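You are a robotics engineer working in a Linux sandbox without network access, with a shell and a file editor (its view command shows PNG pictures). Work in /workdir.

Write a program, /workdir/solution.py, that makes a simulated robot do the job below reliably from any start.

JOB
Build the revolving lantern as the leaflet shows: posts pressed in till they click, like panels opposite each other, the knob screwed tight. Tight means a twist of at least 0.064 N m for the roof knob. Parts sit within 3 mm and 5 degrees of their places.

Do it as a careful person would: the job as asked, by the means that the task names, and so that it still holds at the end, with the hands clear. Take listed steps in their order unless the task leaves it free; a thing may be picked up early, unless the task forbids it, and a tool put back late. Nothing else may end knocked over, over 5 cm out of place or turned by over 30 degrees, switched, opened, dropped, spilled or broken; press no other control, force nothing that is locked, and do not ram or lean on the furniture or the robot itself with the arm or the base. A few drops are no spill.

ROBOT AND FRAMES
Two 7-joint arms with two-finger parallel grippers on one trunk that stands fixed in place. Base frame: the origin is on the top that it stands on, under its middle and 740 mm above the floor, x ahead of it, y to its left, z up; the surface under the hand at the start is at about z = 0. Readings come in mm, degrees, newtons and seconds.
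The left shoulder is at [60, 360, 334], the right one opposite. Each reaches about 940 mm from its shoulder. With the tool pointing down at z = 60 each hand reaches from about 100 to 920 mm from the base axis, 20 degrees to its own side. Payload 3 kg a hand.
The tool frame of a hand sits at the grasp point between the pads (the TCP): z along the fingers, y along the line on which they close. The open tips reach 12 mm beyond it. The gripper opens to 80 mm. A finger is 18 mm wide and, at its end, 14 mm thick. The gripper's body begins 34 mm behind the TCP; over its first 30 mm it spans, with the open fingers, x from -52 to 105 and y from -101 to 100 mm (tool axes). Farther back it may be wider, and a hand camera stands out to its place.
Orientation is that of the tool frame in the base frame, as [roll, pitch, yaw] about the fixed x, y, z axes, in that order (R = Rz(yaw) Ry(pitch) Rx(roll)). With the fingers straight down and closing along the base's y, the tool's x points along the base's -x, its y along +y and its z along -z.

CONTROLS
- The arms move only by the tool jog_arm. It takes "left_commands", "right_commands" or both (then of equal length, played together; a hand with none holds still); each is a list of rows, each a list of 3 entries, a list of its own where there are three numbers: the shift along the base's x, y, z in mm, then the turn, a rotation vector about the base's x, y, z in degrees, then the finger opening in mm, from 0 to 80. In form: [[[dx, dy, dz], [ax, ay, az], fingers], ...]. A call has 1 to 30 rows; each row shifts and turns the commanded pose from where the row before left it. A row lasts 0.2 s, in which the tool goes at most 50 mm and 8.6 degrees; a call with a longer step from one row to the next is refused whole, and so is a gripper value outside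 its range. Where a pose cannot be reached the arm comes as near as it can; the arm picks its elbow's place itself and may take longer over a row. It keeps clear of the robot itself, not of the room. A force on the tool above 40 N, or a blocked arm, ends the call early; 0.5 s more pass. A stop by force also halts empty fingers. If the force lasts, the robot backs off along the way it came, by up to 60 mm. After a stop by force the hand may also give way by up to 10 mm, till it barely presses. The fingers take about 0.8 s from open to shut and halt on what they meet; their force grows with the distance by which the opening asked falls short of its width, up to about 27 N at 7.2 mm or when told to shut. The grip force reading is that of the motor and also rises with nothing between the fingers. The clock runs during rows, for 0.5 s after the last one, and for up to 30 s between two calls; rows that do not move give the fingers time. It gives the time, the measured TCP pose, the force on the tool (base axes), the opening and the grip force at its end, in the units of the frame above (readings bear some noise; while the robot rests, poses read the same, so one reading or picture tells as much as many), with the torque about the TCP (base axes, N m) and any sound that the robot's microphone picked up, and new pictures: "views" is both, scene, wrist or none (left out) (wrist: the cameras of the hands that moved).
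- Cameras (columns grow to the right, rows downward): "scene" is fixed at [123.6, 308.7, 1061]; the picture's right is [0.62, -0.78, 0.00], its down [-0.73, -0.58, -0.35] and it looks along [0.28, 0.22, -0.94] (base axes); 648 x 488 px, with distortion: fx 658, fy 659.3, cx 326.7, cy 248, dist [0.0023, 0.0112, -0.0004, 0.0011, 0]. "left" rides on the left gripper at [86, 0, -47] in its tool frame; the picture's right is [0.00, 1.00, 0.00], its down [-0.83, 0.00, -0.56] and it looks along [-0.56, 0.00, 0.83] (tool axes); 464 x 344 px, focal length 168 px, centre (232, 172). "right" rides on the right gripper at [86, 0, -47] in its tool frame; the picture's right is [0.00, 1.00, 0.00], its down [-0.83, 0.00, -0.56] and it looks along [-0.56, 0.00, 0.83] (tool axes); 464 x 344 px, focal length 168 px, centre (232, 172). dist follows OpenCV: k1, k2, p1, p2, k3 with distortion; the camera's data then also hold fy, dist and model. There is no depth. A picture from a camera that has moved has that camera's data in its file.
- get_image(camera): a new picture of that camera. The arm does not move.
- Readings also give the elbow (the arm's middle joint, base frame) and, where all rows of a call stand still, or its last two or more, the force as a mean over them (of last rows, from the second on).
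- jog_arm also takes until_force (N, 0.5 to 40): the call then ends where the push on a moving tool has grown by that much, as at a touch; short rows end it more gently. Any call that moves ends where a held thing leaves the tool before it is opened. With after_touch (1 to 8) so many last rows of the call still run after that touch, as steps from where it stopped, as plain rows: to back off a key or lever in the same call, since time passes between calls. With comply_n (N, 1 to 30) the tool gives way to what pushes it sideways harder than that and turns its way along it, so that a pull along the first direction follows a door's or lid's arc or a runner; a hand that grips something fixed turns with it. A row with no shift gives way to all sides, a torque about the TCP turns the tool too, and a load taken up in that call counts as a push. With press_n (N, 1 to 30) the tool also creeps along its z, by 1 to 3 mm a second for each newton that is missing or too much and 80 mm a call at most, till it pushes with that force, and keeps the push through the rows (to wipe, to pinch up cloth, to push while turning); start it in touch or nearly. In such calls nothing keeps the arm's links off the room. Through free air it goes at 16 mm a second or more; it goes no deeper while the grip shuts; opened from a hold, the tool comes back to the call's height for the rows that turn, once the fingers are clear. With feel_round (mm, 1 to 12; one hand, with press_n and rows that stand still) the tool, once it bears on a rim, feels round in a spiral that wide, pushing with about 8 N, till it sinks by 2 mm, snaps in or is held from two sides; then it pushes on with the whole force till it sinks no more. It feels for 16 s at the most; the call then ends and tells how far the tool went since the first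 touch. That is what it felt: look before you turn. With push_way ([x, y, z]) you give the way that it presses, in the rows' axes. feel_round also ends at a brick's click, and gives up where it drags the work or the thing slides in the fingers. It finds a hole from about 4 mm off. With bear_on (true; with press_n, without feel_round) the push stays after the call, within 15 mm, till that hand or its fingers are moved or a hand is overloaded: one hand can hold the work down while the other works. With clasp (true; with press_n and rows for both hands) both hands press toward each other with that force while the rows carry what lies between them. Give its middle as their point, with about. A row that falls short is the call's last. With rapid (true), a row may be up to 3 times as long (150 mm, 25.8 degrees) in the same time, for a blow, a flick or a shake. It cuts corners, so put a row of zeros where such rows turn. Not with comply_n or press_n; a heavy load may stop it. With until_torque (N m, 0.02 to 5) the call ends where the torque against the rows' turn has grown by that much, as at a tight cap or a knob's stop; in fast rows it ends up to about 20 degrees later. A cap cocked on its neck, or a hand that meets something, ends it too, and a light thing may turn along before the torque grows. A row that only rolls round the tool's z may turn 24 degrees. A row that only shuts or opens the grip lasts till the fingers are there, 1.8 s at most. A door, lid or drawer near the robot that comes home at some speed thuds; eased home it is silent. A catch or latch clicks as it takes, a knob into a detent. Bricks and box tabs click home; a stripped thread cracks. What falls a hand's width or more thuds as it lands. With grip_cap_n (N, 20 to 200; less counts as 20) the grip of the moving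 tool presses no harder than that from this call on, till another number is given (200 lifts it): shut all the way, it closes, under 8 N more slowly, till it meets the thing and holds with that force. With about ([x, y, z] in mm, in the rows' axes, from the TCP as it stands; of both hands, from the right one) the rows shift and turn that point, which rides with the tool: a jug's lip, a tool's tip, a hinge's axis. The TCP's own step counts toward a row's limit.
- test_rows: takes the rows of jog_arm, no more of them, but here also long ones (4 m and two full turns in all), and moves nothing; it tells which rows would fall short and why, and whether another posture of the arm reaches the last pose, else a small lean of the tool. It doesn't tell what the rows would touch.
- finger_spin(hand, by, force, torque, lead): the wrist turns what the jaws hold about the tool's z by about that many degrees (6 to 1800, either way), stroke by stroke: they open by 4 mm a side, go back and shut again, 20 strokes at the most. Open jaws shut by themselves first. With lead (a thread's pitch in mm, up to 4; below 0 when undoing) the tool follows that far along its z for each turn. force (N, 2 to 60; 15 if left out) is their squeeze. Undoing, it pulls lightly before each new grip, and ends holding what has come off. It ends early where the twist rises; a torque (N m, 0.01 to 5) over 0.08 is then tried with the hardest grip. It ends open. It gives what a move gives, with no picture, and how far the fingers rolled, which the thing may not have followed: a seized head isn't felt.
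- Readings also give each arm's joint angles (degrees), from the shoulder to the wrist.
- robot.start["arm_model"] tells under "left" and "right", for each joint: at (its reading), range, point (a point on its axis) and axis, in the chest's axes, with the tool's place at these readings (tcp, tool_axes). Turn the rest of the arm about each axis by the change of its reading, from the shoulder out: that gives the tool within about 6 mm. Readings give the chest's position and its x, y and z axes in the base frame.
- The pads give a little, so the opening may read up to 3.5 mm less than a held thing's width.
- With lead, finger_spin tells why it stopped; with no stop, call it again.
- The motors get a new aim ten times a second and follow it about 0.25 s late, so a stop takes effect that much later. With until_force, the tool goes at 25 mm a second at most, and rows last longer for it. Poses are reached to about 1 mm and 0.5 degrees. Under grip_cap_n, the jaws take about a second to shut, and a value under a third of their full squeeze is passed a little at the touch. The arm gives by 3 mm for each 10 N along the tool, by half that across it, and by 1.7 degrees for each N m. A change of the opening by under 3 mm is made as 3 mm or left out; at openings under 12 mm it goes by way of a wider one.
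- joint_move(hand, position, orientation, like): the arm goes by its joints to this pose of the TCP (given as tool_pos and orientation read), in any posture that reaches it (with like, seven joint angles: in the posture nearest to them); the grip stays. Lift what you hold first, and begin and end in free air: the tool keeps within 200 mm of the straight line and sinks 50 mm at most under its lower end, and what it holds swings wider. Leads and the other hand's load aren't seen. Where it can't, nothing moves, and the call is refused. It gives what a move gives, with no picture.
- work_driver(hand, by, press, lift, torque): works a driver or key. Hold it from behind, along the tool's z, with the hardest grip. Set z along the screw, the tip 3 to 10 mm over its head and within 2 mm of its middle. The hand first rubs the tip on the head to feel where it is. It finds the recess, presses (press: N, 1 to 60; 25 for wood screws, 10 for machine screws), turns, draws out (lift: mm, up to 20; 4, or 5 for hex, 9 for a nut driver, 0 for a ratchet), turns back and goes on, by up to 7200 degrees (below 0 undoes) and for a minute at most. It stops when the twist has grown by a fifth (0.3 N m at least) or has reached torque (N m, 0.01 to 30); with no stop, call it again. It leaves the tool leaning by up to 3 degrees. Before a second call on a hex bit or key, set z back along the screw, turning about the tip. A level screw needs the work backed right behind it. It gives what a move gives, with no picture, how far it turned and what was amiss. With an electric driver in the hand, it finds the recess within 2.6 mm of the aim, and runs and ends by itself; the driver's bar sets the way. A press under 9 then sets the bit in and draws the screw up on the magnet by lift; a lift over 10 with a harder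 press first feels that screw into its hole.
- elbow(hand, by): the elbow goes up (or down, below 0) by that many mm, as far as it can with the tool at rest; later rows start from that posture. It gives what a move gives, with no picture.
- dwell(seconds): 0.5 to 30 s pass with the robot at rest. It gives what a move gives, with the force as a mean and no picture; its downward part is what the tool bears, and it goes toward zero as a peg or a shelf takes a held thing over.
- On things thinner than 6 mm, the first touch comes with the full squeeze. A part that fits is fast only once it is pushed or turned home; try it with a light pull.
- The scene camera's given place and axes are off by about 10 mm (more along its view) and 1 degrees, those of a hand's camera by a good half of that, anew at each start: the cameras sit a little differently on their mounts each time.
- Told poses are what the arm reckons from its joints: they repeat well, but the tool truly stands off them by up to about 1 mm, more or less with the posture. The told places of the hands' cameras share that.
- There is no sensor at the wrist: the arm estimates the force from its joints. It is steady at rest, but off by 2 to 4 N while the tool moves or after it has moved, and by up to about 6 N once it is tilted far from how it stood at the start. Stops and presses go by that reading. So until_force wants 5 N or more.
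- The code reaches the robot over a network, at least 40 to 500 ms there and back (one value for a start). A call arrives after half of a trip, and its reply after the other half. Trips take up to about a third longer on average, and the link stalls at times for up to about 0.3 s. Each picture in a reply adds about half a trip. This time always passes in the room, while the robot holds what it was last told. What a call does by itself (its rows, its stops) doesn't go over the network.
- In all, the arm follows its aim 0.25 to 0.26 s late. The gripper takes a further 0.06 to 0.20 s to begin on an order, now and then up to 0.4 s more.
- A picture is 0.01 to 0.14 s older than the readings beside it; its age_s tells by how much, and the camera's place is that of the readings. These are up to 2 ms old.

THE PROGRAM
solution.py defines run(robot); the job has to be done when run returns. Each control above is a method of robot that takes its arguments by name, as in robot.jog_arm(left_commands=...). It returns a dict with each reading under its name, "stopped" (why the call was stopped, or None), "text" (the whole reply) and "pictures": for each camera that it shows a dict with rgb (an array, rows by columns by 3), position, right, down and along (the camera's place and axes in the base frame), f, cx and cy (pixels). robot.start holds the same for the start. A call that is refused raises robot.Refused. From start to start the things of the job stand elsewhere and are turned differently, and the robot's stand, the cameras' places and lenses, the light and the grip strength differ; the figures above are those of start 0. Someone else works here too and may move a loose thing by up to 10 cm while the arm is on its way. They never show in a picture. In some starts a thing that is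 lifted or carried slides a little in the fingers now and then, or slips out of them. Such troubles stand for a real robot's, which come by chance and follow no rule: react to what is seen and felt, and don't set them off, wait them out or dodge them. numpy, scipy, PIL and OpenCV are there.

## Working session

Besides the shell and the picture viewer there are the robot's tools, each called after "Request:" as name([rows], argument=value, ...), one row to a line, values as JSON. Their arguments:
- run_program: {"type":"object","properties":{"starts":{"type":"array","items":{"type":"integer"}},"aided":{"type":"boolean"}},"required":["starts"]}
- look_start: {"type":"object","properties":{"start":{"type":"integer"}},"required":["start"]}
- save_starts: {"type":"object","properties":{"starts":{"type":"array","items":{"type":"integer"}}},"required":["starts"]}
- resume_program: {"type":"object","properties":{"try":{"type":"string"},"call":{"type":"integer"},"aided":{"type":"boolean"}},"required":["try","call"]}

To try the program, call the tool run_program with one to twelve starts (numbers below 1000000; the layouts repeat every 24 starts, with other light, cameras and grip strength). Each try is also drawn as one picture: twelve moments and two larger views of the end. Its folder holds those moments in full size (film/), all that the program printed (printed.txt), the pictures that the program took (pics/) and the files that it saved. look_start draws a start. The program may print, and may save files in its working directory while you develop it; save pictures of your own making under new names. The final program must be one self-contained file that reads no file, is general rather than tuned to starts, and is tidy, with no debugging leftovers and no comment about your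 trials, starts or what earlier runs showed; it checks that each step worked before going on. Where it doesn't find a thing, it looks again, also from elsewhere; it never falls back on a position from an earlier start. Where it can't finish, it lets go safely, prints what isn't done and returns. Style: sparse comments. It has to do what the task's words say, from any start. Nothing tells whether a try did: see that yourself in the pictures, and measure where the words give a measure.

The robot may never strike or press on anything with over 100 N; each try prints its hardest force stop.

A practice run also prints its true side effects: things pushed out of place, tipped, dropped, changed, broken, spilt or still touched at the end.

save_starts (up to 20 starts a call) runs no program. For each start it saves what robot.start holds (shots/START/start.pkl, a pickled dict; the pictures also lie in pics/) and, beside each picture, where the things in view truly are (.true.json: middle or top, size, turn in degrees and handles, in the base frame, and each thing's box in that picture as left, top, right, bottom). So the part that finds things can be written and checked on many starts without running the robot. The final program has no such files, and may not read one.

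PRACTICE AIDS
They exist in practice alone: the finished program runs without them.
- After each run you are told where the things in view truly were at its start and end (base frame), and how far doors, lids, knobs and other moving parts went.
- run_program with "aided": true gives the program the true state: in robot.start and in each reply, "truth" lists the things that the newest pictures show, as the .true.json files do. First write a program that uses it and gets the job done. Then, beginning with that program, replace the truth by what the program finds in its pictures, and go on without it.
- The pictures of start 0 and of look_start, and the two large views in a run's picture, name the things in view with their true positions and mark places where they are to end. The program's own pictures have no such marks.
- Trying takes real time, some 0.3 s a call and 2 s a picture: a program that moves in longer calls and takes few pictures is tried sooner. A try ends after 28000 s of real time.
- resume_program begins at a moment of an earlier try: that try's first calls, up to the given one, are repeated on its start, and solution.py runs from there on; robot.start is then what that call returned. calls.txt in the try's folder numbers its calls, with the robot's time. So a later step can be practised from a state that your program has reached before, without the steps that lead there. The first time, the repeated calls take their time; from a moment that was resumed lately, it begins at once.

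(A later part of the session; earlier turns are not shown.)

```bash
cd /workdir; cat src/c_parts.py src/d_arm.py
```

```text
# ---------------------------------------------------------------- the kit (mm; each part's origin is its foot)

BASE_TOP, SOCKET = 22.0, 54.0
CORNERS = [(SOCKET, SOCKET), (-SOCKET, SOCKET), (-SOCKET, -SOCKET), (SOCKET, -SOCKET)]
RACK_PITCH, PANEL_PITCH = 45.0, 40.0
SLIM = ("post", "panel", "spindle")


def base_shape():
    shape = Shape()
    shape.square(68, 22, ANY, 20)
    shape.square(70, 0, RED, 10)
    shape.ring(18.6, 22, ANY, 24)
    for corner in CORNERS:
        shape.square(5.6, 22, DARK, 4, corner)
    shape.block((-68, -68, 0), (68, 68, 22))
    shape.block((-70, -70, 0), (70, 70, 4))
    return shape


def lamp_shape():
    shape = Shape()
    shape.cone(18, 0, 18, 21.6, WHITE, 6)
    shape.ring(17.9, 21.6, LIGHT, 32)
    shape.ring(18, 0, WHITE, 24)
    shape.ring(5.2, 21.6, DARK, 16)
    return shape


def spindle_shape():
    shape = Shape()
    for r0, z0, r1, z1, count in ((3, 1.5, 3, 21, 5), (6.8, 23, 6.8, 36, 5), (6.8, 36, 5, 41.1, 2), (2.9, 42, 2.9, 85, 14),
                                  (5.35, 85, 5.35, 88.3, 0), (2, 88.3, 2, 99.2, 4), (2, 99.2, 0.6, 104, 2)):
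        shape.cone(r0, z0, r1, z1, BRASS, count)
    shape.ring(5.35, 88.3, ANY, 12)
    shape.ring(5, 41.1, ANY, 10)
    shape.ring(6.8, 23.2, BRASS, 12)
    return shape


def drum_shape():
    shape = Shape()
    shape.cone(28, 0.2, 28, 49.8, ANY, 8)
    shape.cone(21, 50, 21, 55, count=0)
    shape.cone(6, 55, 6, 58, count=0)
    shape.ring(28, 49.8, LIGHT, 32)
    shape.ring(28, 0.2, ANY, 32, side=UP)
    shape.ring(26.2, 0.4, DARK, 24)
    shape.cone(28, 0.2, 28, 3, count=0, sides=36)
    shape.ring(6.05, 58, ANY, 16)
    shape.ring(2.1, 58, DARK, 8)
    return shape


def post_shape():
    shape = Shape()
    for k in range(4):
        x, y = flat(yaw=90 * k)[:3, :2].T
        for side in (-y, y):
            groove, corner = 9.05 * x + 2.05 * side, 9.05 * (x + side)
            mouth = 7.8 * x + 3.7 * side + 122.9 * UP
            shape.line(groove + 21 * UP, groove + 119.8 * UP, -side, DARK, 12)
            shape.line(groove + 13 * UP, corner + 13 * UP, count=3)
            shape.line(groove + 119.8 * UP, corner + 119.8 * UP, count=3)
            shape.line(mouth, 7.8 * (x + side) + 122.9 * UP, count=3)
            shape.line(groove + 119.8 * UP, mouth, count=2)
            shape.line(mouth, mouth - 3.4 * x, -side, DARK, 3)
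        shape.line(9.05 * (x + y) + 119.8 * UP, 7.8 * (x + y) + 122.9 * UP, count=2)
        shape.line(9.05 * (x + y) + 13 * UP, 9.05 * (x + y) + 119.8 * UP, count=12)
        shape.line(4.5 * (x - y), 4.5 * (x + y), count=4)
        shape.line(5.5 * (x + y) + 2 * UP, 5.5 * (x + y) + 13 * UP, count=3)
        shape.block((3.4, 3.4, 119.8), (8, 8, 122.9), flat(yaw=90 * k))
    shape.block((-9, -9, 13), (9, 9, 119.8))
    shape.block((-4.5, -4.5, 0), (4.5, 4.5, 13))
    shape.cone(4.15, 122.9, 4.15, 133.7, ANY, 4)
    shape.cone(4.15, 133.7, 2.25, 137, ANY, 2)
    shape.ring(2.25, 137, ANY, 10)
    return shape


def panel_shape():
    shape = Shape()
    for y in (-1.5, 1.5):
        corners = [(-49, y, 0), (49, y, 0), (49, y, 108), (-49, y, 108)]
        for a, b in zip(corners, corners[1:] + corners[:1]):
            shape.line(a, b, count=14)
    for x, z in itertools.product((-49, 49), (0, 108)):
        shape.line((x, -1.5, z), (x, 1.5, z), count=3)
    shape.block((-49, -1.5, 0), (49, 1.5, 108))
    return shape


def frame_shape():
    shape = Shape()
    for z, count in ((11, 20), (0, 10)):
        shape.square(68, z, ANY if z else RED, count)
        shape.square(40, z, ANY if z else RED, count * 2 // 3, inward=False)
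    for k, corner in enumerate(CORNERS):
        shape.ring(4.45, 11, ANY, 10, corner)
        shape.block((40, -68, 0), (68, 68, 11), flat(yaw=90 * k))
    return shape


def roof_shape():
    shape = Shape()
    shape.square(66, 17, ANY, 20)
    shape.square(66, 13, GREEN, 10)
    shape.block((-66, -66, 13), (66, 66, 17))
    shape.block((-39, -39, 0), (39, 39, 13))
    shape.cone(66, 17, 40, 24, count=0, sides=4)
    shape.cone(40, 24, 9, 43, count=0, sides=4)
    shape.cone(10.9, 44, 10.9, 61, ANY, 4)
    shape.ring(10.9, 61, ANY, 20)
    shape.cone(2.8, 61, 2.8, 71, BRASS, 3)
    shape.ring(2.1, 72, ANY, 8)
    return shape


def knob_shape():
    shape = Shape()
    for r0, z0, r1, z1, count in ((13, 0, 12.8, 17, 8), (12, 17.3, 5.5, 21, 2), (5.5, 21, 7.7, 27, 3),
                                  (7.7, 27, 4.7, 32, 3), (4.7, 32, 0.6, 36, 3)):
        shape.cone(r0, z0, r1, z1, BRASS, count)
    shape.ring(13, 0, ANY, 24)
    shape.ring(12.3, 17.3, ANY, 24)
    shape.ring(3.2, 0, DARK, 10)
    return shape


def slab_shape(x, y, height):
    shape = Shape()
    for z in (0, height):
        corners = [(-x, -y, z), (x, -y, z), (x, y, z), (-x, y, z)]
        for a, b in zip(corners, corners[1:] + corners[:1]):
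            shape.line(a, b, count=int(np.linalg.norm(np.subtract(a, b)) / 10) + 2)
    shape.block((-x, -y, 0), (x, y, height))
    return shape


SHAPES = {"base": base_shape(), "lamp": lamp_shape(), "spindle": spindle_shape(), "drum": drum_shape(),
          "post": post_shape(), "panel": panel_shape(), "frame": frame_shape(), "roof": roof_shape(),
          "knob": knob_shape(), "rack": slab_shape(112, 22, 19), "stand": slab_shape(40, 75, 22)}


# The share of its edges that a picture shows of a thing whose place is right.
FAIR = {"base": 0.7, "lamp": 0.7, "spindle": 0.7, "drum": 0.62, "post": 0.68, "panel": 0.68, "frame": 0.7,
        "roof": 0.62, "knob": 0.62}
MIDDLE = {"lamp": 11.0, "spindle": 52.0, "drum": 28.0, "post": 68.0, "knob": 12.0}


class Thing:
    """A part with its frame in the room; `slot` is its frame in its holder's, `seat` that in the base's once it is fitted."""

    def __init__(self, kind, frame=None, colour=None, holder=None, slot=None):
        self.kind, self.frame, self.colour, self.holder, self.slot = kind, frame, colour, holder, slot
        self.shape, self.grip, self.seat = SHAPES[kind], kind, None

    @property
    def place(self):
        return self.frame[:3, 3]

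    @property
    def fallen(self):
        return lean_of(self.frame) > 15

    def points(self, frame):
        return apply(frame, self.shape.outline(np.array([500.0, 0, 0]))[::3, :3])


def refine(kind, frame, views, others, shift, reaches):
    """Fits a thing that rests near `frame` to the views."""
    fallen = lean_of(frame) > 15
    slim = kind in SLIM and not fallen
    pivot = (0, 0, MIDDLE.get(kind, 0) * fallen)
    lean = 2.0 if slim or fallen else 0.05
    spread = (shift, shift, 1.0 if fallen else 0.5, lean, lean, 10.0 if fallen else max(shift, 1))

    def layout(x):
        return [(view, view.camera, SHAPES[kind], swayed(frame, x, pivot), others) for view in views]

    x, share, level = fit(layout, spread, reaches)
    if slim and shift > 1.5:
        along = unit((frame - views[-1].camera)[:2, 3])
        starts = [x + np.append(step * along, np.zeros(4)) for step in (-5, -2.5, 2.5, 5)]
        if kind == "panel":
            starts += [np.append(np.zeros(3), frame[:3, :3] @ (lean, 0, yaw)) for lean in (-5, 0, 5) for yaw in (-4, 0, 4)]
        tries = [fit(layout, spread, (3, 2, 2), start) for start in starts]
        x, share, _ = max([(x, share, level + 0.08)] + tries, key=lambda entry: entry[1] + entry[2])
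    return x, share, layout


def refine_group(parts, frame, views, others, spread, pivot=(0, 0, 0), reaches=(5, 3, 2, 2)):
    """Fits parts (shape, seat) that move as one; gives the share of edges met and their frame."""
    hiders = [others + [(shape, frame @ seat) for shape, seat in parts[:k] + parts[k + 1:]] for k in range(len(parts))]

    def layout(x):
        where = swayed(frame, x, pivot)
        return [(view, view.camera, shape, where @ seat, hider) for view in views for (shape, seat), hider in zip(parts, hiders)]

    x, share, _ = fit(layout, spread, reaches)
    return share, swayed(frame, x, pivot)


def panel_ends(view, held):
    """For a held panel, which is seen edge on: its lower near and upper far corner, and how well the picture
    supports each row as the place of either."""
    corners = np.array([(49, 0, 0), (49, 0, 108), (-49, 0, 108)]) * (np.sign(held[0, 0]), 1, 1)
    foot, knee, tail = view.project(apply(view.tool @ held, corners))
    steps, supports = np.arange(-32, 24, 0.5), []
    for end in (foot, tail):
        way = unit(end - knee)
        line = end + steps[:, None] * way + np.array([-4.5, -0.7, 0, 0.7, 4.5])[:, None, None] * way[::-1] * (1, -1)
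        colours = np.log(view.sample(line) + 12)
        change = colours - np.median(colours[2, :12], axis=0)
        unlike = np.linalg.norm(change - 0.6 * change.mean(2, keepdims=True), axis=2)
        middle, beside = unlike[1:4].min(0), unlike[[0, 4]].mean(0)
        support = 0.5 * np.cumsum(np.clip((0.62 * beside - middle) / (0.2 * beside + 0.02), -1, 1))
        order = np.argsort(line[2, :, 1])
        supports.append((line[2, order, 1], support[order]))
    return corners[[0, 2]], supports

# ---------------------------------------------------------------- arms

MOUNT = np.array([86.0, 0.0, -47.0])
MOUNT_AXES = turn((0, -34.24, 0)) @ turn((0, 0, 90))
HAND_CORNERS = np.array([(x, y, z) for z in (-42, -85) for x, y in
                         ((110, 0), (-54, 0), (22, 102), (22, -102), (-22, 102), (-22, -102))])


class Failed(Exception):
    pass


class Arm:
    def __init__(self, robot, hand):
        self.robot, self.hand, self.reading = robot, hand, robot.start
        model = robot.start["arm_model"][hand]
        self.axes = unit(model["axis"])
        self.points = np.array(model["point"]) + robot.start["chest position"]
        self.rest = np.array(model["at"])
        self.limits = np.array(model["range"])
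        axes = Rotation.from_matrix(np.transpose(model["tool_axes"])).as_matrix()
        self.rest_tool = pose(np.add(model["tcp"], robot.start["chest position"]), axes)
        self.shoulder = self.points[0]
        self.sense = np.sign(self.axes[0, 2])
        self.opening = 80.0
        self.refusal = None
        self.lens = np.zeros(6)

    @property
    def tool(self):
        angles = self.reading[self.hand + "_orientation"]
        return pose(self.reading[self.hand + "_tool_pos"], Rotation.from_euler("xyz", angles, degrees=True).as_matrix())

    @property
    def gap(self):
        return self.reading[self.hand + "_finger_gap"]

    @property
    def force(self):
        return np.array(self.reading[self.hand + "_wrist_force"])

    @property
    def joints(self):
        return np.array(self.reading[self.hand + "_joint angles"])

    @property
    def heard(self):
        return any(word in line for line in self.reading["text"].split("\n") if line.startswith("heard")
                   for word in ("snap", "click"))

    def chain(self, joints):
        """Tool poses and each joint's axis and point, for many sets of joint angles."""
        frames = np.tile(np.eye(4), (len(joints), 1, 1))
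        axes, points = [], []
        for axis, point, angle in zip(self.axes, self.points, np.radians(joints - self.rest).T):
            axes.append(frames[:, :3, :3] @ axis)
            points.append(frames[:, :3, :3] @ point + frames[:, :3, 3])
            link = np.tile(np.eye(4), (len(joints), 1, 1))
            link[:, :3, :3] = Rotation.from_rotvec(angle[:, None] * axis).as_matrix()
            link[:, :3, 3] = point - link[:, :3, :3] @ point
            frames = frames @ link
        return frames @ self.rest_tool, np.stack(axes, 1), np.stack(points, 1)

    def bearing(self, position):
        offset = np.asarray(position)[..., :2] - self.shoulder[:2]
        return np.degrees(np.arctan2(offset[..., 1], offset[..., 0])), np.linalg.norm(offset, axis=-1)

    def solve(self, tools):
        """Elbow-up joint angles for many tool poses, and how far each falls short."""
        tools = np.asarray(tools)
        heading = self.bearing(tools[:, :3, 3] - 200 * tools[:, :3, 2])[0]
        yaw = np.degrees(np.arctan2(-tools[:, 0, 1], tools[:, 1, 1]))
        joints = np.tile([0.0, 15.0, 0.0, 115.0, 0.0, 50.0, 0.0], (len(tools), 1))
        joints[:, 0] = self.sense * heading
        joints[:, 6] = wrap(self.sense * (heading - yaw) + 45) - 45
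        for _ in range(30):
            reached, axes, points = self.chain(joints)
            twist = Rotation.from_matrix(tools[:, :3, :3] @ reached[:, :3, :3].transpose(0, 2, 1)).as_rotvec()
            error = np.hstack([(tools - reached)[:, :3, 3], 300 * twist])
            slopes = np.concatenate([np.cross(axes, reached[:, None, :3, 3] - points), 300 * axes], 2)
            slopes[:, 2] = 0
            step = np.linalg.solve(slopes @ slopes.transpose(0, 2, 1) + 150 * np.eye(7), slopes @ error[..., None])[..., 0]
            joints += np.degrees(step) / np.maximum(1, np.abs(step).max(1, keepdims=True) / 0.3)
            joints[:, 3] = np.clip(joints[:, 3], 30, 200)
        return joints, np.linalg.norm(error, axis=1)

    def strain(self, tools):
        """Zero for an easy pose; grows near the arm's limits and the robot's body, and is 20 or more beyond them."""
        tools = np.asarray(tools)
        joints, short = self.solve(tools)
        low = (np.array([-140, -180, -1, 50, -80, -10, -145]) - joints) / np.array([15, 20, 1, 16, 50, 18, 43])
        high = (joints - np.array([140, 75, 1, 159, 80, 150, 55])) / np.array([15, 20, 1, 12, 50, 18, 43])
        high[:, 3] = np.minimum(high[:, 3], 1.24)
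        over = np.maximum(np.maximum(low, high), 0)
        wrist = tools[:, :3, 3] - 210 * tools[:, :3, 2]
        corners = HAND_CORNERS @ tools[:, :3, :3].transpose(0, 2, 1) + tools[:, None, :3, 3]
        near = [(350 - np.linalg.norm(wrist - self.shoulder, axis=1)) / 72,
                (np.where(corners[..., 2] < 160, 106, 85) - self.bearing(corners)[1]).max(1) / 18]
        column = self.shoulder[:2] * (1, -1)
        near.append((210 - np.linalg.norm(wrist[:, :2] - column, axis=1)) / 26)
        near.append((130 - np.linalg.norm(corners[..., :2] - column, axis=2).min(1)) / 20)
        near.append((85 - np.linalg.norm(corners[..., :2], axis=2).min(1)) / 30)
        near.append((170 - np.linalg.norm(wrist[:, :2], axis=1)) / 40)
        over = np.column_stack([over, np.maximum(np.transpose(near), 0)])
        return (over ** 2).sum(1) * 2.5 + 20 * (over > 1.25).any(1) + np.minimum(short / 2, 50) * (short > 2)

    def rows(self, tools, start=None, step=45.0, swing=8.0):
        rows, last = [], self.tool if start is None else start
        for tool in tools:
            shift, twist, count = stride(last, tool, step, swing)
            rows += [[shift.tolist(), twist.tolist(), float(self.opening)]] * count
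            last = tool
        return rows

    def rest_rows(self, count):
        return [[[0.0] * 3, [0.0] * 3, float(self.opening)]] * count

    def call(self, name, **arguments):
        self.reading = getattr(self.robot, name)(**arguments)
        return self.reading

    def jog(self, rows, look=False, **options):
        """Plays the rows; true if all of them ran without a stop."""
        for first in range(0, len(rows), 30):
            if look and first + 30 >= len(rows):
                options["views"] = "wrist"
            self.call("jog_arm", **{self.hand + "_commands": rows[first:first + 30]}, **options)
            if self.reading["stopped"] or "out of reach" in self.reading["text"]:
                return False
        return True

    def go(self, *tools, step=45.0, swing=8.0, rest=0, look=False, **options):
        return self.jog(self.rows(tools, None, step, swing) + self.rest_rows(rest + look), look, **options)

    def grip(self, opening, **options):
        self.opening = float(np.clip(opening, 0, 80))
        return self.jog(self.rest_rows(2), **options)

    def view(self):
        picture = self.reading.get("pictures", {}).get(self.hand)
        if picture is None:
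            picture = self.robot.get_image(camera=self.hand)["pictures"][self.hand]
        view = View(picture, self.hand, self.tool, self.gap)
        view.told = pose(apply(self.tool, MOUNT), view.told[:3, :3])
        view.camera = view.told @ nudge(self.lens)
        return view

    def arc(self, start, goal, height, reach):
        """Poses from over the start to over the goal: round the shoulder, within `reach` and without winding the wrist up."""
        (a0, r0), (a1, r1) = self.bearing(start[:3, 3]), self.bearing(goal[:3, 3])
        yaws, leans = [], []
        for tool, angle in ((start, a0), (goal, a1)):
            yaw = np.degrees(np.arctan2(-tool[0, 1], tool[1, 1]))
            yaws.append(angle - self.sense * (wrap(self.sense * (angle - yaw) + 45) - 45))
            leans.append(turn_of(downward(yaw).T @ tool[:3, :3]))
        z0, z1 = max(start[2, 3], height), max(goal[2, 3], height)
        count = int(max(1, np.ceil(abs(a1 - a0) / 20), np.ceil(abs(yaws[1] - yaws[0]) / 40)))
        tools = []
        for t in np.linspace(0, 1, count + 1):
            angle, radius = np.radians(a0 + t * (a1 - a0)), r0 + t * (r1 - r0)
            radius += (np.clip(radius, 380, reach) - radius) * min(1, 2.5 * min(t, 1 - t)) * min(1, abs(a1 - a0) / 40)
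            x, y = self.shoulder[:2] + radius * np.array([np.cos(angle), np.sin(angle)])
            axes = downward(yaws[0] + t * (yaws[1] - yaws[0])) @ turn(leans[0] + t * (leans[1] - leans[0]))
            tools.append(pose((x, y, z0 + t * (z1 - z0)), axes))
        return tools

    def reaches(self, tools):
        try:
            reply = self.robot.test_rows(**{self.hand + "_commands": self.rows(tools, None, 2000, 170)})
        except self.robot.Refused:
            return False
        self.refusal = reply["text"][:200]
        return "every row is in reach" in reply["text"]

    def swing(self, tool):
        angles = Rotation.from_matrix(tool[:3, :3]).as_euler("xyz", degrees=True)
        try:
            self.call("joint_move", hand=self.hand, position=tool[:3, 3].tolist(), orientation=angles.tolist(),
                      like=self.solve([tool])[0][0].tolist())
        except self.robot.Refused:
            raise Failed("the %s hand has no way to %s" % (self.hand, tool[:3, 3].round()))

    def raise_elbow(self):
        _, _, points = self.chain(np.vstack([self.joints, self.solve([self.tool])[0]]))
        if np.linalg.norm(points[0, 3] - points[1, 3]) > 70 and points[1, 3, 2] > points[0, 3, 2] + 3:
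            self.call("elbow", hand=self.hand, by=float(points[1, 3, 2] - points[0, 3, 2]))
```

```bash
cd /workdir; cat src/e_space.py src/f_find.py
```

```text
# ---------------------------------------------------------------- free space

CELL = 4.0
NOTHING = np.zeros((0, 3))
GRID = np.stack(np.meshgrid(np.arange(-120, 800, CELL), np.arange(-480, 1000, CELL), indexing="ij"), -1)


def lift(points, z):
    return np.concatenate([points, np.full(points.shape[:-1] + (1,), float(z))], -1)


def cells(points):
    index = np.round((points[..., :2] - GRID[0, 0]) / CELL).astype(int)
    return np.clip(index[..., 0], 0, GRID.shape[0] - 1), np.clip(index[..., 1], 0, GRID.shape[1] - 1)


def disc(radius):
    size = 2 * int(round(radius / CELL)) + 1
    return cv2.getStructuringElement(cv2.MORPH_ELLIPSE, (size, size))


def box_points(low, high, pitch=7.0):
    axes = [np.linspace(a, b, int(np.ceil((b - a) / pitch)) + 1) for a, b in zip(low, high)]
    points = np.stack(np.meshgrid(*axes), -1).reshape(-1, 3)
    return points[(np.isclose(points, low) | np.isclose(points, high)).any(1)]


HAND_BODY = np.vstack([box_points((-23, -103, -100), (23, 103, -33), 9), box_points((-54, -18, -88), (-24, 18, -40)),
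                       box_points((72, -15, -88), (111, 15, -44)), box_points((24, -5, -100), (76, 5, -70), 10),
                       box_points((-30, -104, -160), (30, -40, -104), 15),
                       [turn((0, 0, yaw)) @ (min(30 - z / 7, 52), 0, z) for yaw in range(0, 360, 15) for z in range(-220, -100, 13)]])


def finger_points(gap):
    one = np.vstack([box_points((-9, gap / 2, -12), (9, gap / 2 + 16, 12)),
                     box_points((-10, gap / 2 + 8, -33), (10, gap / 2 + 27, -24))])
    return np.vstack([one, one * (1, -1, 1)])


def hand_points(tools, gap, carried=NOTHING):
    tools = np.asarray(tools)
    return np.vstack([HAND_BODY, finger_points(gap), carried]) @ tools[:, :3, :3].transpose(0, 2, 1) + tools[:, None, :3, 3]


def least_height(tilt):
    """How low the tool can go over the table at that tilt."""
    z = hand_points([pose(rotation=downward(0, tilt))], 0)[0, :, 2]
    return max(5 - z[:len(HAND_BODY)].min(), 1 - z.min())


def height_map(things):
    heights = np.zeros(GRID.shape[:2], np.float32)
    for shape, frame in things:
        (i0, i1), (j0, j1) = cells(frame[:3, 3] + np.array([[-150], [150]]))
        local = apply(inverse(frame), lift(GRID[i0:i1, j0:j1], 0))
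        for normals, offsets in shape.solids:
            rate = normals @ frame[2, :3]
            room = offsets + 0.5 * CELL * np.sqrt(np.maximum(1 - rate ** 2, 0)) - local @ normals.T
            cross = room / np.where(np.abs(rate) < 1e-6, 1e-6, rate)
            top = np.where(rate > -1e-6, cross, 1e4).min(-1)
            foot = np.where(rate > -1e-6, -1e4, cross).max(-1)
            heights[i0:i1, j0:j1] = np.maximum(heights[i0:i1, j0:j1], np.where(top > foot, top, 0))
    return heights


class Space:
    """Tells how near a hand comes to what stands on the table."""

    MARGINS = ((0, 60.0), (4, 5.0), (8, 1.5), (16, 0.6), (28, 0.25))

    def __init__(self, heights, clutter):
        self.levels = [cv2.dilate(heights, disc(margin)) for margin, _ in self.MARGINS]
        self.clutter = [cv2.dilate(clutter, disc(margin)) for margin in (0, 16)]

    def headroom(self, route, gap, carried):
        """The height to which the route has to be raised to pass over everything."""
        tools = route[:1]
        for a, b in zip(route, route[1:]):
            shift, twist, count = stride(a, b, 20, 10)
            tools += [swayed(a, k * np.append(shift, twist)) for k in range(1, count + 1)]
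        world = hand_points(tools, gap, carried)
        short = (np.maximum(self.levels[3], self.clutter[1])[cells(world)] + 14 - world[..., 2]).max(1)
        return np.where(short > 0, np.array(tools)[:, 2, 3] + short, 0).max()

    def cost(self, arm, tools, gap, carried=NOTHING):
        world = hand_points(tools, gap, carried)
        wrist = arm.chain(arm.solve(tools)[0])[2][:, 5]
        ball = 68 * unit(box_points((-1, -1, -1), (1, 1, 0), 0.4))
        world = np.concatenate([wrist[:, None] + ball, world], 1)
        body = np.arange(world.shape[1]) < len(ball) + len(HAND_BODY)
        where, z = cells(world), world[..., 2]
        cost = sum(np.minimum((z < heights[where]).sum(1) / 4.0, 1.0) * price for heights, price in zip(self.clutter, (20, 4)))
        for (margin, price), heights in zip(self.MARGINS, self.levels):
            cost += price * (z < heights[where] + np.where(body, min(2 + margin / 2, 7), -4)).any(1)
        return cost + 60 * (z.min(1) < -1.5)



# ---------------------------------------------------------------- finding things by their colours

WOOD, CRIMSON, JADE, PALE, GOLD, WALNUT, YELLOW, PAINT, FOREIGN = range(9)


def ramp(values, zero, one):
    return np.clip((values - zero) / (one - zero), 0, 1)


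def tints(view):
    """How well each pixel has each colour, judged against the table's wood."""
    log = np.log(cv2.GaussianBlur(view.rgb, (3, 3), 0.6) + 8)
    features = np.dstack([log[..., 0] - log[..., 1], log[..., 1] - log[..., 2], log.mean(2)])
    wood = np.array([0.16, 0.31, 4.9])
    for width in (1.5, 1.0, 1.0, 0.7):
        weight = np.exp(-0.5 * (((features - wood) / (0.06 * width, 0.08 * width, 0.3 * width)) ** 2).sum(2)) + 1e-12
        wood = np.tensordot(weight, features, 2) / weight.sum()
    red, warm, light = np.moveaxis(features - wood, 2, 0)
    crimson = ramp(red - 0.6 * np.maximum(warm, 0), 0.1, 0.24)
    yellow = ramp(warm - red, 0.3, 0.5)
    bare = ramp(np.hypot(red, warm), 0.11, 0.06) * ramp(light, -0.5, -0.35)
    return np.dstack([bare, crimson, ramp(red, -0.25, -0.42),
                      ramp(warm, -0.08, -0.16) * ramp(np.abs(red + 0.13), 0.16, 0.1) * ramp(light, -0.35, -0.05),
                      ramp(warm - np.abs(red - 0.08), 0.05, 0.2), ramp(np.hypot(red - 0.07, warm + 0.07), 0.17, 0.1) * ramp(light, -0.25, -0.42),
                      yellow, np.maximum(crimson, yellow), 1 - bare]).astype(np.float32)


def circle(radius, z, count=12):
    return np.array([turn((0, 0, 360 * k / count)) @ (radius, 0, z) for k in range(count)])


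def square(half, z):
    return np.array([turn((0, 0, yaw)) @ (half, t * half, z) for yaw in range(0, 360, 90) for t in (-0.7, -0.25, 0.25, 0.7)])


def lattice(xs, ys, zs):
    return np.array(list(itertools.product(xs, ys, zs)), float)


CONTENTS = {"rack": [("post", flat(x, 0, 6), None) for x in RACK_PITCH * np.arange(-1, 3)] + [("spindle", flat(-2 * RACK_PITCH, 0, 4), None)],
            "stand": [("panel", flat(0, y, 5), "red" if y < 0 else "yellow") for y in PANEL_PITCH * np.arange(-1.5, 2)]}

# Points of a resting thing with the colour they should show (or should not, where the weight is below 0).
MARKS = {
    "base": [(square(61, 22), CRIMSON, 1), (square(24, 22), CRIMSON, 1), (square(82, 11), CRIMSON, -1.2)],
    "frame": [(square(61, 11), CRIMSON, 1), (square(47, 11), CRIMSON, 1), (square(24, 3), CRIMSON, -1.5), (square(78, 5), CRIMSON, -1)],
    "roof": [(square(58, 18), JADE, 1), (square(30, 30), JADE, 1), (square(78, 15), JADE, -1.2)],
    "drum": [(circle(15, 53), CRIMSON, 1), (circle(36, 52), CRIMSON, -1), (circle(27, 30), PALE, 0.3), (circle(44, 0), WOOD, 0.7)],
    "lamp": [(circle(12, 22), PALE, 1), (circle(29, 12), PALE, -1), (circle(32, 0), WOOD, 1)],
    "knob": [(circle(5, 13, 6), YELLOW, 1), (circle(30, 13), GOLD, -1), (circle(30, 0), WOOD, 0.5)],
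    "rack": [(lattice([-104, -68, -22, 22, 68, 104], [-14, 14], [19]), WALNUT, 1), (lattice([-124, 124], [-12, 12], [0]), WOOD, 0.3)],
    "stand": [(lattice([-30, 30], [-70, -40, 0, 40, 70], [22]), WALNUT, 0.1), (lattice([-35, 0, 35], [-74, 74], [118]), PAINT, -0.7)],
    "post": [(lattice([0], [0], [35, 65, 95, 115]), GOLD, 0.38), (lattice([0], [-20, 20], [115]), GOLD, -0.13)],
    "spindle": [(lattice([0], [0], [28, 35, 86]), GOLD, 0.3), (lattice([0], [0], [121, 131]), GOLD, -0.2)],
    "panel": [(lattice([-42, 0, 42], [0], [101]), PAINT, 0.25), (lattice([-42, 42], [0], [10, 55]), PAINT, 0.15),
              (lattice([-60, 60], [0], [105]), PAINT, -0.18)],
    "red": [(lattice([-42, 42], [0], [99]), CRIMSON, 0.2)],
    "yellow": [(lattice([-42, 42], [0], [99]), YELLOW, 0.2)]}
YAWS = {"base": 90, "frame": 90, "roof": 90, "rack": 360, "stand": 360}


def rests(kind, lean, height, pitch):
    return [flat(yaw=yaw) @ pose((0, 0, height), turn((0, lean, 0))) @ flat(z=-MIDDLE[kind]) for yaw in range(0, 360, pitch)]


# For things that have fallen over: their marks, the yaws to try these at, and the frames they may have there.
FALLEN = {
    "knob": (MARKS["knob"], [0], rests("knob", 92, 13, 30)),
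    "lamp": (MARKS["lamp"], [0], rests("lamp", 90, 18, 24) + rests("lamp", 180, 10.6, 360)),
    "drum": ([(circle(14, 34), FOREIGN, 1), (circle(22, 36), PALE, 0.6), (circle(54, 0), WOOD, 0.5), (circle(50, 30), PALE, -0.6)],
             [0], rests("drum", 90, 28, 24) + rests("drum", 171, 30.5, 60) + rests("drum", 180, 30, 360)),
    "post": ([(lattice(range(-52, 53, 13), [0], [14]), GOLD, 1), (lattice(range(-48, 49, 24), [-24, 24], [9]), GOLD, -0.8),
              (lattice([-82, 82], [0], [9]), GOLD, -0.4)], range(0, 180, 5), rests("post", 90, 9, 180)),
    "spindle": ([(lattice(range(-45, 46, 6), [0], [6]), GOLD, 1), (lattice(range(-40, 41, 20), [-15, 15], [6]), GOLD, -0.8),
                 (lattice([-62, 62], [0], [6]), GOLD, -0.2)], range(0, 180, 3), rests("spindle", 91.7, 6.3, 180))}


def robot_shape(shoulders):
    shape = Shape()
    shape.cone(52, 0, 52, 600, count=0)
    for shoulder in shoulders:
        shape.cone(82, 0, 74, 420, count=0, at=shoulder[:2])
    return shape


class Survey:
    """Several views of the table, in which what is known already is covered up."""

    def __init__(self, views, known=(), load=None):
        self.views, self.tints, self.known = views, [tints(view) for view in views], []
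        self.ends, self.open = [], []
        for view in views:
            rows, columns = np.mgrid[1:view.rgb.shape[0] + 2:3, 1:view.rgb.shape[1] + 2:3]
            rays = lift((np.dstack([columns, rows]) - view.centre) / view.focal, 1) @ view.camera[:3, :3].T
            eye = view.camera[:3, 3]
            self.ends.append((eye + rays * eye[2] / np.maximum(-rays[..., 2:], 0.1)).reshape(-1, 3))
            hidden = view.fingers.hides(view.tool, eye, self.ends[-1], 3)
            if load:
                hidden |= load.thing.shape.hides(view.tool @ load.held, eye, self.ends[-1], 3)
            self.open.append(~hidden.reshape(rows.shape))
        for shape, frame in known:
            self.cover(shape, frame)

    def cover(self, shape, frame):
        self.known.append((shape, frame))
        for view, ends, clear in zip(self.views, self.ends, self.open):
            clear &= ~shape.hides(frame, view.camera[:3, 3], ends, 3).reshape(clear.shape)

    def read(self, points, colours):
        """For each view, how well the points show the colours, and whether they can be seen at all."""
        for view, tint, clear in zip(self.views, self.tints, self.open):
            pixels = view.project(points)
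            column, row = np.moveaxis(np.clip(pixels + 0.5, 0, np.array(tint.shape[1::-1]) - 1).astype(int), -1, 0)
            seen = view.inside(pixels, 1) & clear[row // 3, column // 3]
            yield tint[row, column, colours] * seen, seen

    def shown(self, points, colours):
        values, seen = zip(*self.read(points, colours))
        return np.sum(values, 0) / (np.sum(seen, 0) + 0.25)

    def spot(self, marks, yaws, region, count=3):
        """The likeliest few frames for a thing with these marks, each with its score."""
        points = np.vstack([points for points, _, _ in marks])
        colours, weights = np.array([(colour, weight / len(points)) for points, colour, weight in marks for _ in points]).T
        colours, weights = colours.astype(int), weights / weights[weights > 0].sum()
        core, colour, _ = marks[0]
        reach = np.linalg.norm(core[:, :2], axis=1).min()
        near = np.zeros(region.shape, np.float32)
        near[region] = self.shown(lift(GRID[region], core[0, 2]), colour)
        every = 1 if reach < 20 else 2
        places = lift(GRID[::every, ::every][(region & (cv2.dilate(near, disc(reach)) > 0.45))[::every, ::every]], 0)
        if not len(places):
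            return []
        scores, turned = np.full(len(places), -1.0), np.zeros(len(places))
        for yaw in yaws:
            marked = points @ turn((0, 0, yaw)).T
            likely = np.flatnonzero(self.shown(places[:, None] + marked[:len(core):3], colour).mean(1) > 0.3)
            score = self.shown(places[likely, None] + marked, colours) @ weights
            better = score > scores[likely]
            scores[likely[better]], turned[likely[better]] = score[better], yaw
        found = []
        while len(found) < count and scores.max() > 0.2:
            k = scores.argmax()
            found.append((scores[k], flat(*places[k], turned[k])))
            scores[np.linalg.norm(places - places[k], axis=1) < 18] = -1
        return found

    def candidates(self, marks, yaws, region, least):
        """The best few spots, each with its score, the views that show it and what may hide it."""
        found = self.spot(marks, yaws, region)
        return [(score, frame, [view for view in self.views if view.inside(view.project(frame[:3, 3]), 8)],
                 [(shape, where) for shape, where in self.known if apart(where, frame) < 300 or not where[:3, 3].any()])
                for score, frame in found if score >= max(least, found[0][0] - 0.15)]

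    def standing(self, kind, region, contents):
        marks = [(apply(thing.slot, points), colour, weight) for thing in contents
                 for points, colour, weight in MARKS[thing.kind] + MARKS.get(thing.colour, [])] + MARKS[kind]
        parts = [(SHAPES[kind], np.eye(4))] + [(thing.shape, thing.slot) for thing in contents]
        return [(score, *refine_group(parts, frame, views, others, (5, 5, 0.5, 0.05, 0.05, 5)))
                for score, frame, views, others in self.candidates(marks, range(0, YAWS.get(kind, 1), 6), region, 0.42)]

    def toppled(self, kind, region):
        marks, yaws, frames = FALLEN[kind]
        parts, pivot, results = [(SHAPES[kind], np.eye(4))], (0, 0, MIDDLE[kind]), []
        for score, frame, views, others in self.candidates(marks, yaws, region, 0.3):
            fits = [refine_group(parts, frame @ rest, views, others, (6, 6, 0.5, 0.05, 0.05, 12), pivot, (7, 4, 2, 2))
                    for rest in frames]
            fits.sort(key=lambda entry: -entry[0])
            if fits[0][0] < FAIR[kind] + 0.08:
                propped = [refine_group(parts, start, views, others, (6, 6, 6, 12, 12, 12), pivot, (7, 5, 3, 2, 2))
                           for _, start in fits[:3]]
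                fits += [(share - 0.06, fitted) for share, fitted in propped]
            results += [(score, *entry) for entry in fits]
        return results

    def locate(self, kind, region, contents=(), least=0.0, fallen=False):
        """The frame of the best match for that kind of thing, with the things it holds, or None."""
        results = [(score, share + 0.06 * fallen, frame) for score, share, frame in self.standing(kind, region, contents)
                   ] if kind not in SLIM else []
        if fallen:
            results += self.toppled(kind, region)
        results = sorted((entry for entry in results if entry[1] >= least), key=lambda entry: -0.5 * entry[0] - entry[1])
        self.last = [(r[0], r[1], lean_of(r[2])) for r in results]
        if results and kind == "lamp" and fallen and not self.hole_shows(results[0][2]):
            return results[0][2] @ pose((0, 0, 21.6), turn((180, 0, 0)))
        return results[0][2] if results else None

    def hole_shows(self, lamp):
        """Whether the lamp's dark hole is at the end where this frame has it."""
        vote = 0.0
        for view, (z, sign) in itertools.product(self.views, ((21.6, 1), (0, -1))):
            facing = sign * unit(view.camera[:3, 3] - apply(lamp, (0, 0, z))) @ lamp[:3, 2]
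            middle, round_it = (view.sample(view.project(apply(lamp, circle(radius, z)))[None])[0].mean(1) for radius in (2, 9))
            vote += sign * max(facing - 0.17, 0) * (np.clip(1 - middle.min() / (np.median(round_it) + 1), 0, 0.45) - 0.2)
        return vote >= 0

    def yellowness(self, panel, others):
        points, total = apply(panel, lattice(range(-42, 43, 12), [0], [80, 92, 104])), []
        for view, tint in zip(self.views, self.tints):
            pixels = view.project(points)
            seen = view.inside(pixels) & ~np.any([shape.hides(frame, view.camera[:3, 3], points, 2) for shape, frame in others], 0)
            total += list(view.sample(pixels[None], tint[..., YELLOW] - tint[..., CRIMSON])[0, seen])
        return np.mean(total) if total else 0.0

    def wooden(self, points):
        return np.max([value for value, _ in self.read(points, WOOD)], 0) > 0.6

    def table(self):
        bare = cv2.morphologyEx(self.wooden(lift(GRID, 0)).astype(np.uint8), cv2.MORPH_OPEN, disc(8))
        _, labels, stats, _ = cv2.connectedComponentsWithStats(cv2.dilate(bare, disc(16)))
        table = np.zeros_like(bare)
        if bare.any():
            main = (labels == 1 + stats[1:, cv2.CC_STAT_AREA].argmax()) & (bare > 0)
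            cv2.fillConvexPoly(table, cv2.convexHull(np.argwhere(main)[:, ::-1].astype(np.int32)), 1)
        return table

    def clutter(self, table):
        """How high the things on the table that are not covered up can be; a leaflet slopes back from its foot."""
        floor = lift(GRID, 0)
        bare = cv2.morphologyEx(self.wooden(floor).astype(np.uint8), cv2.MORPH_OPEN, disc(8)) > 0
        seen = np.any([seen for _, seen in self.read(floor, WOOD)], 0)
        kit = cv2.dilate(height_map(self.known), disc(28)) > 0
        taken = cv2.morphologyEx((seen & ~bare & ~kit) * cv2.erode(table, disc(16)), cv2.MORPH_OPEN, disc(8)) > 0
        levels = np.arange(10, 280, 10)
        clear = np.array([self.wooden(lift(GRID[taken], z)) for z in levels])
        heights = np.zeros(taken.shape, np.float32)
        heights[taken] = np.where(clear.any(0), levels[clear.argmax(0)], levels[-1])
        heights = cv2.dilate(heights, disc(4)) * taken
        leaflet = cv2.blur((self.shown(floor, PALE) - 0.3) * taken, (15, 15)) > 0
        depth = np.cumsum(taken, 0)
        depth -= np.maximum.accumulate(depth * ~taken, 0)
        return np.where(leaflet, np.minimum(heights, 1.9 * CELL * depth), heights).astype(np.float32)
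```

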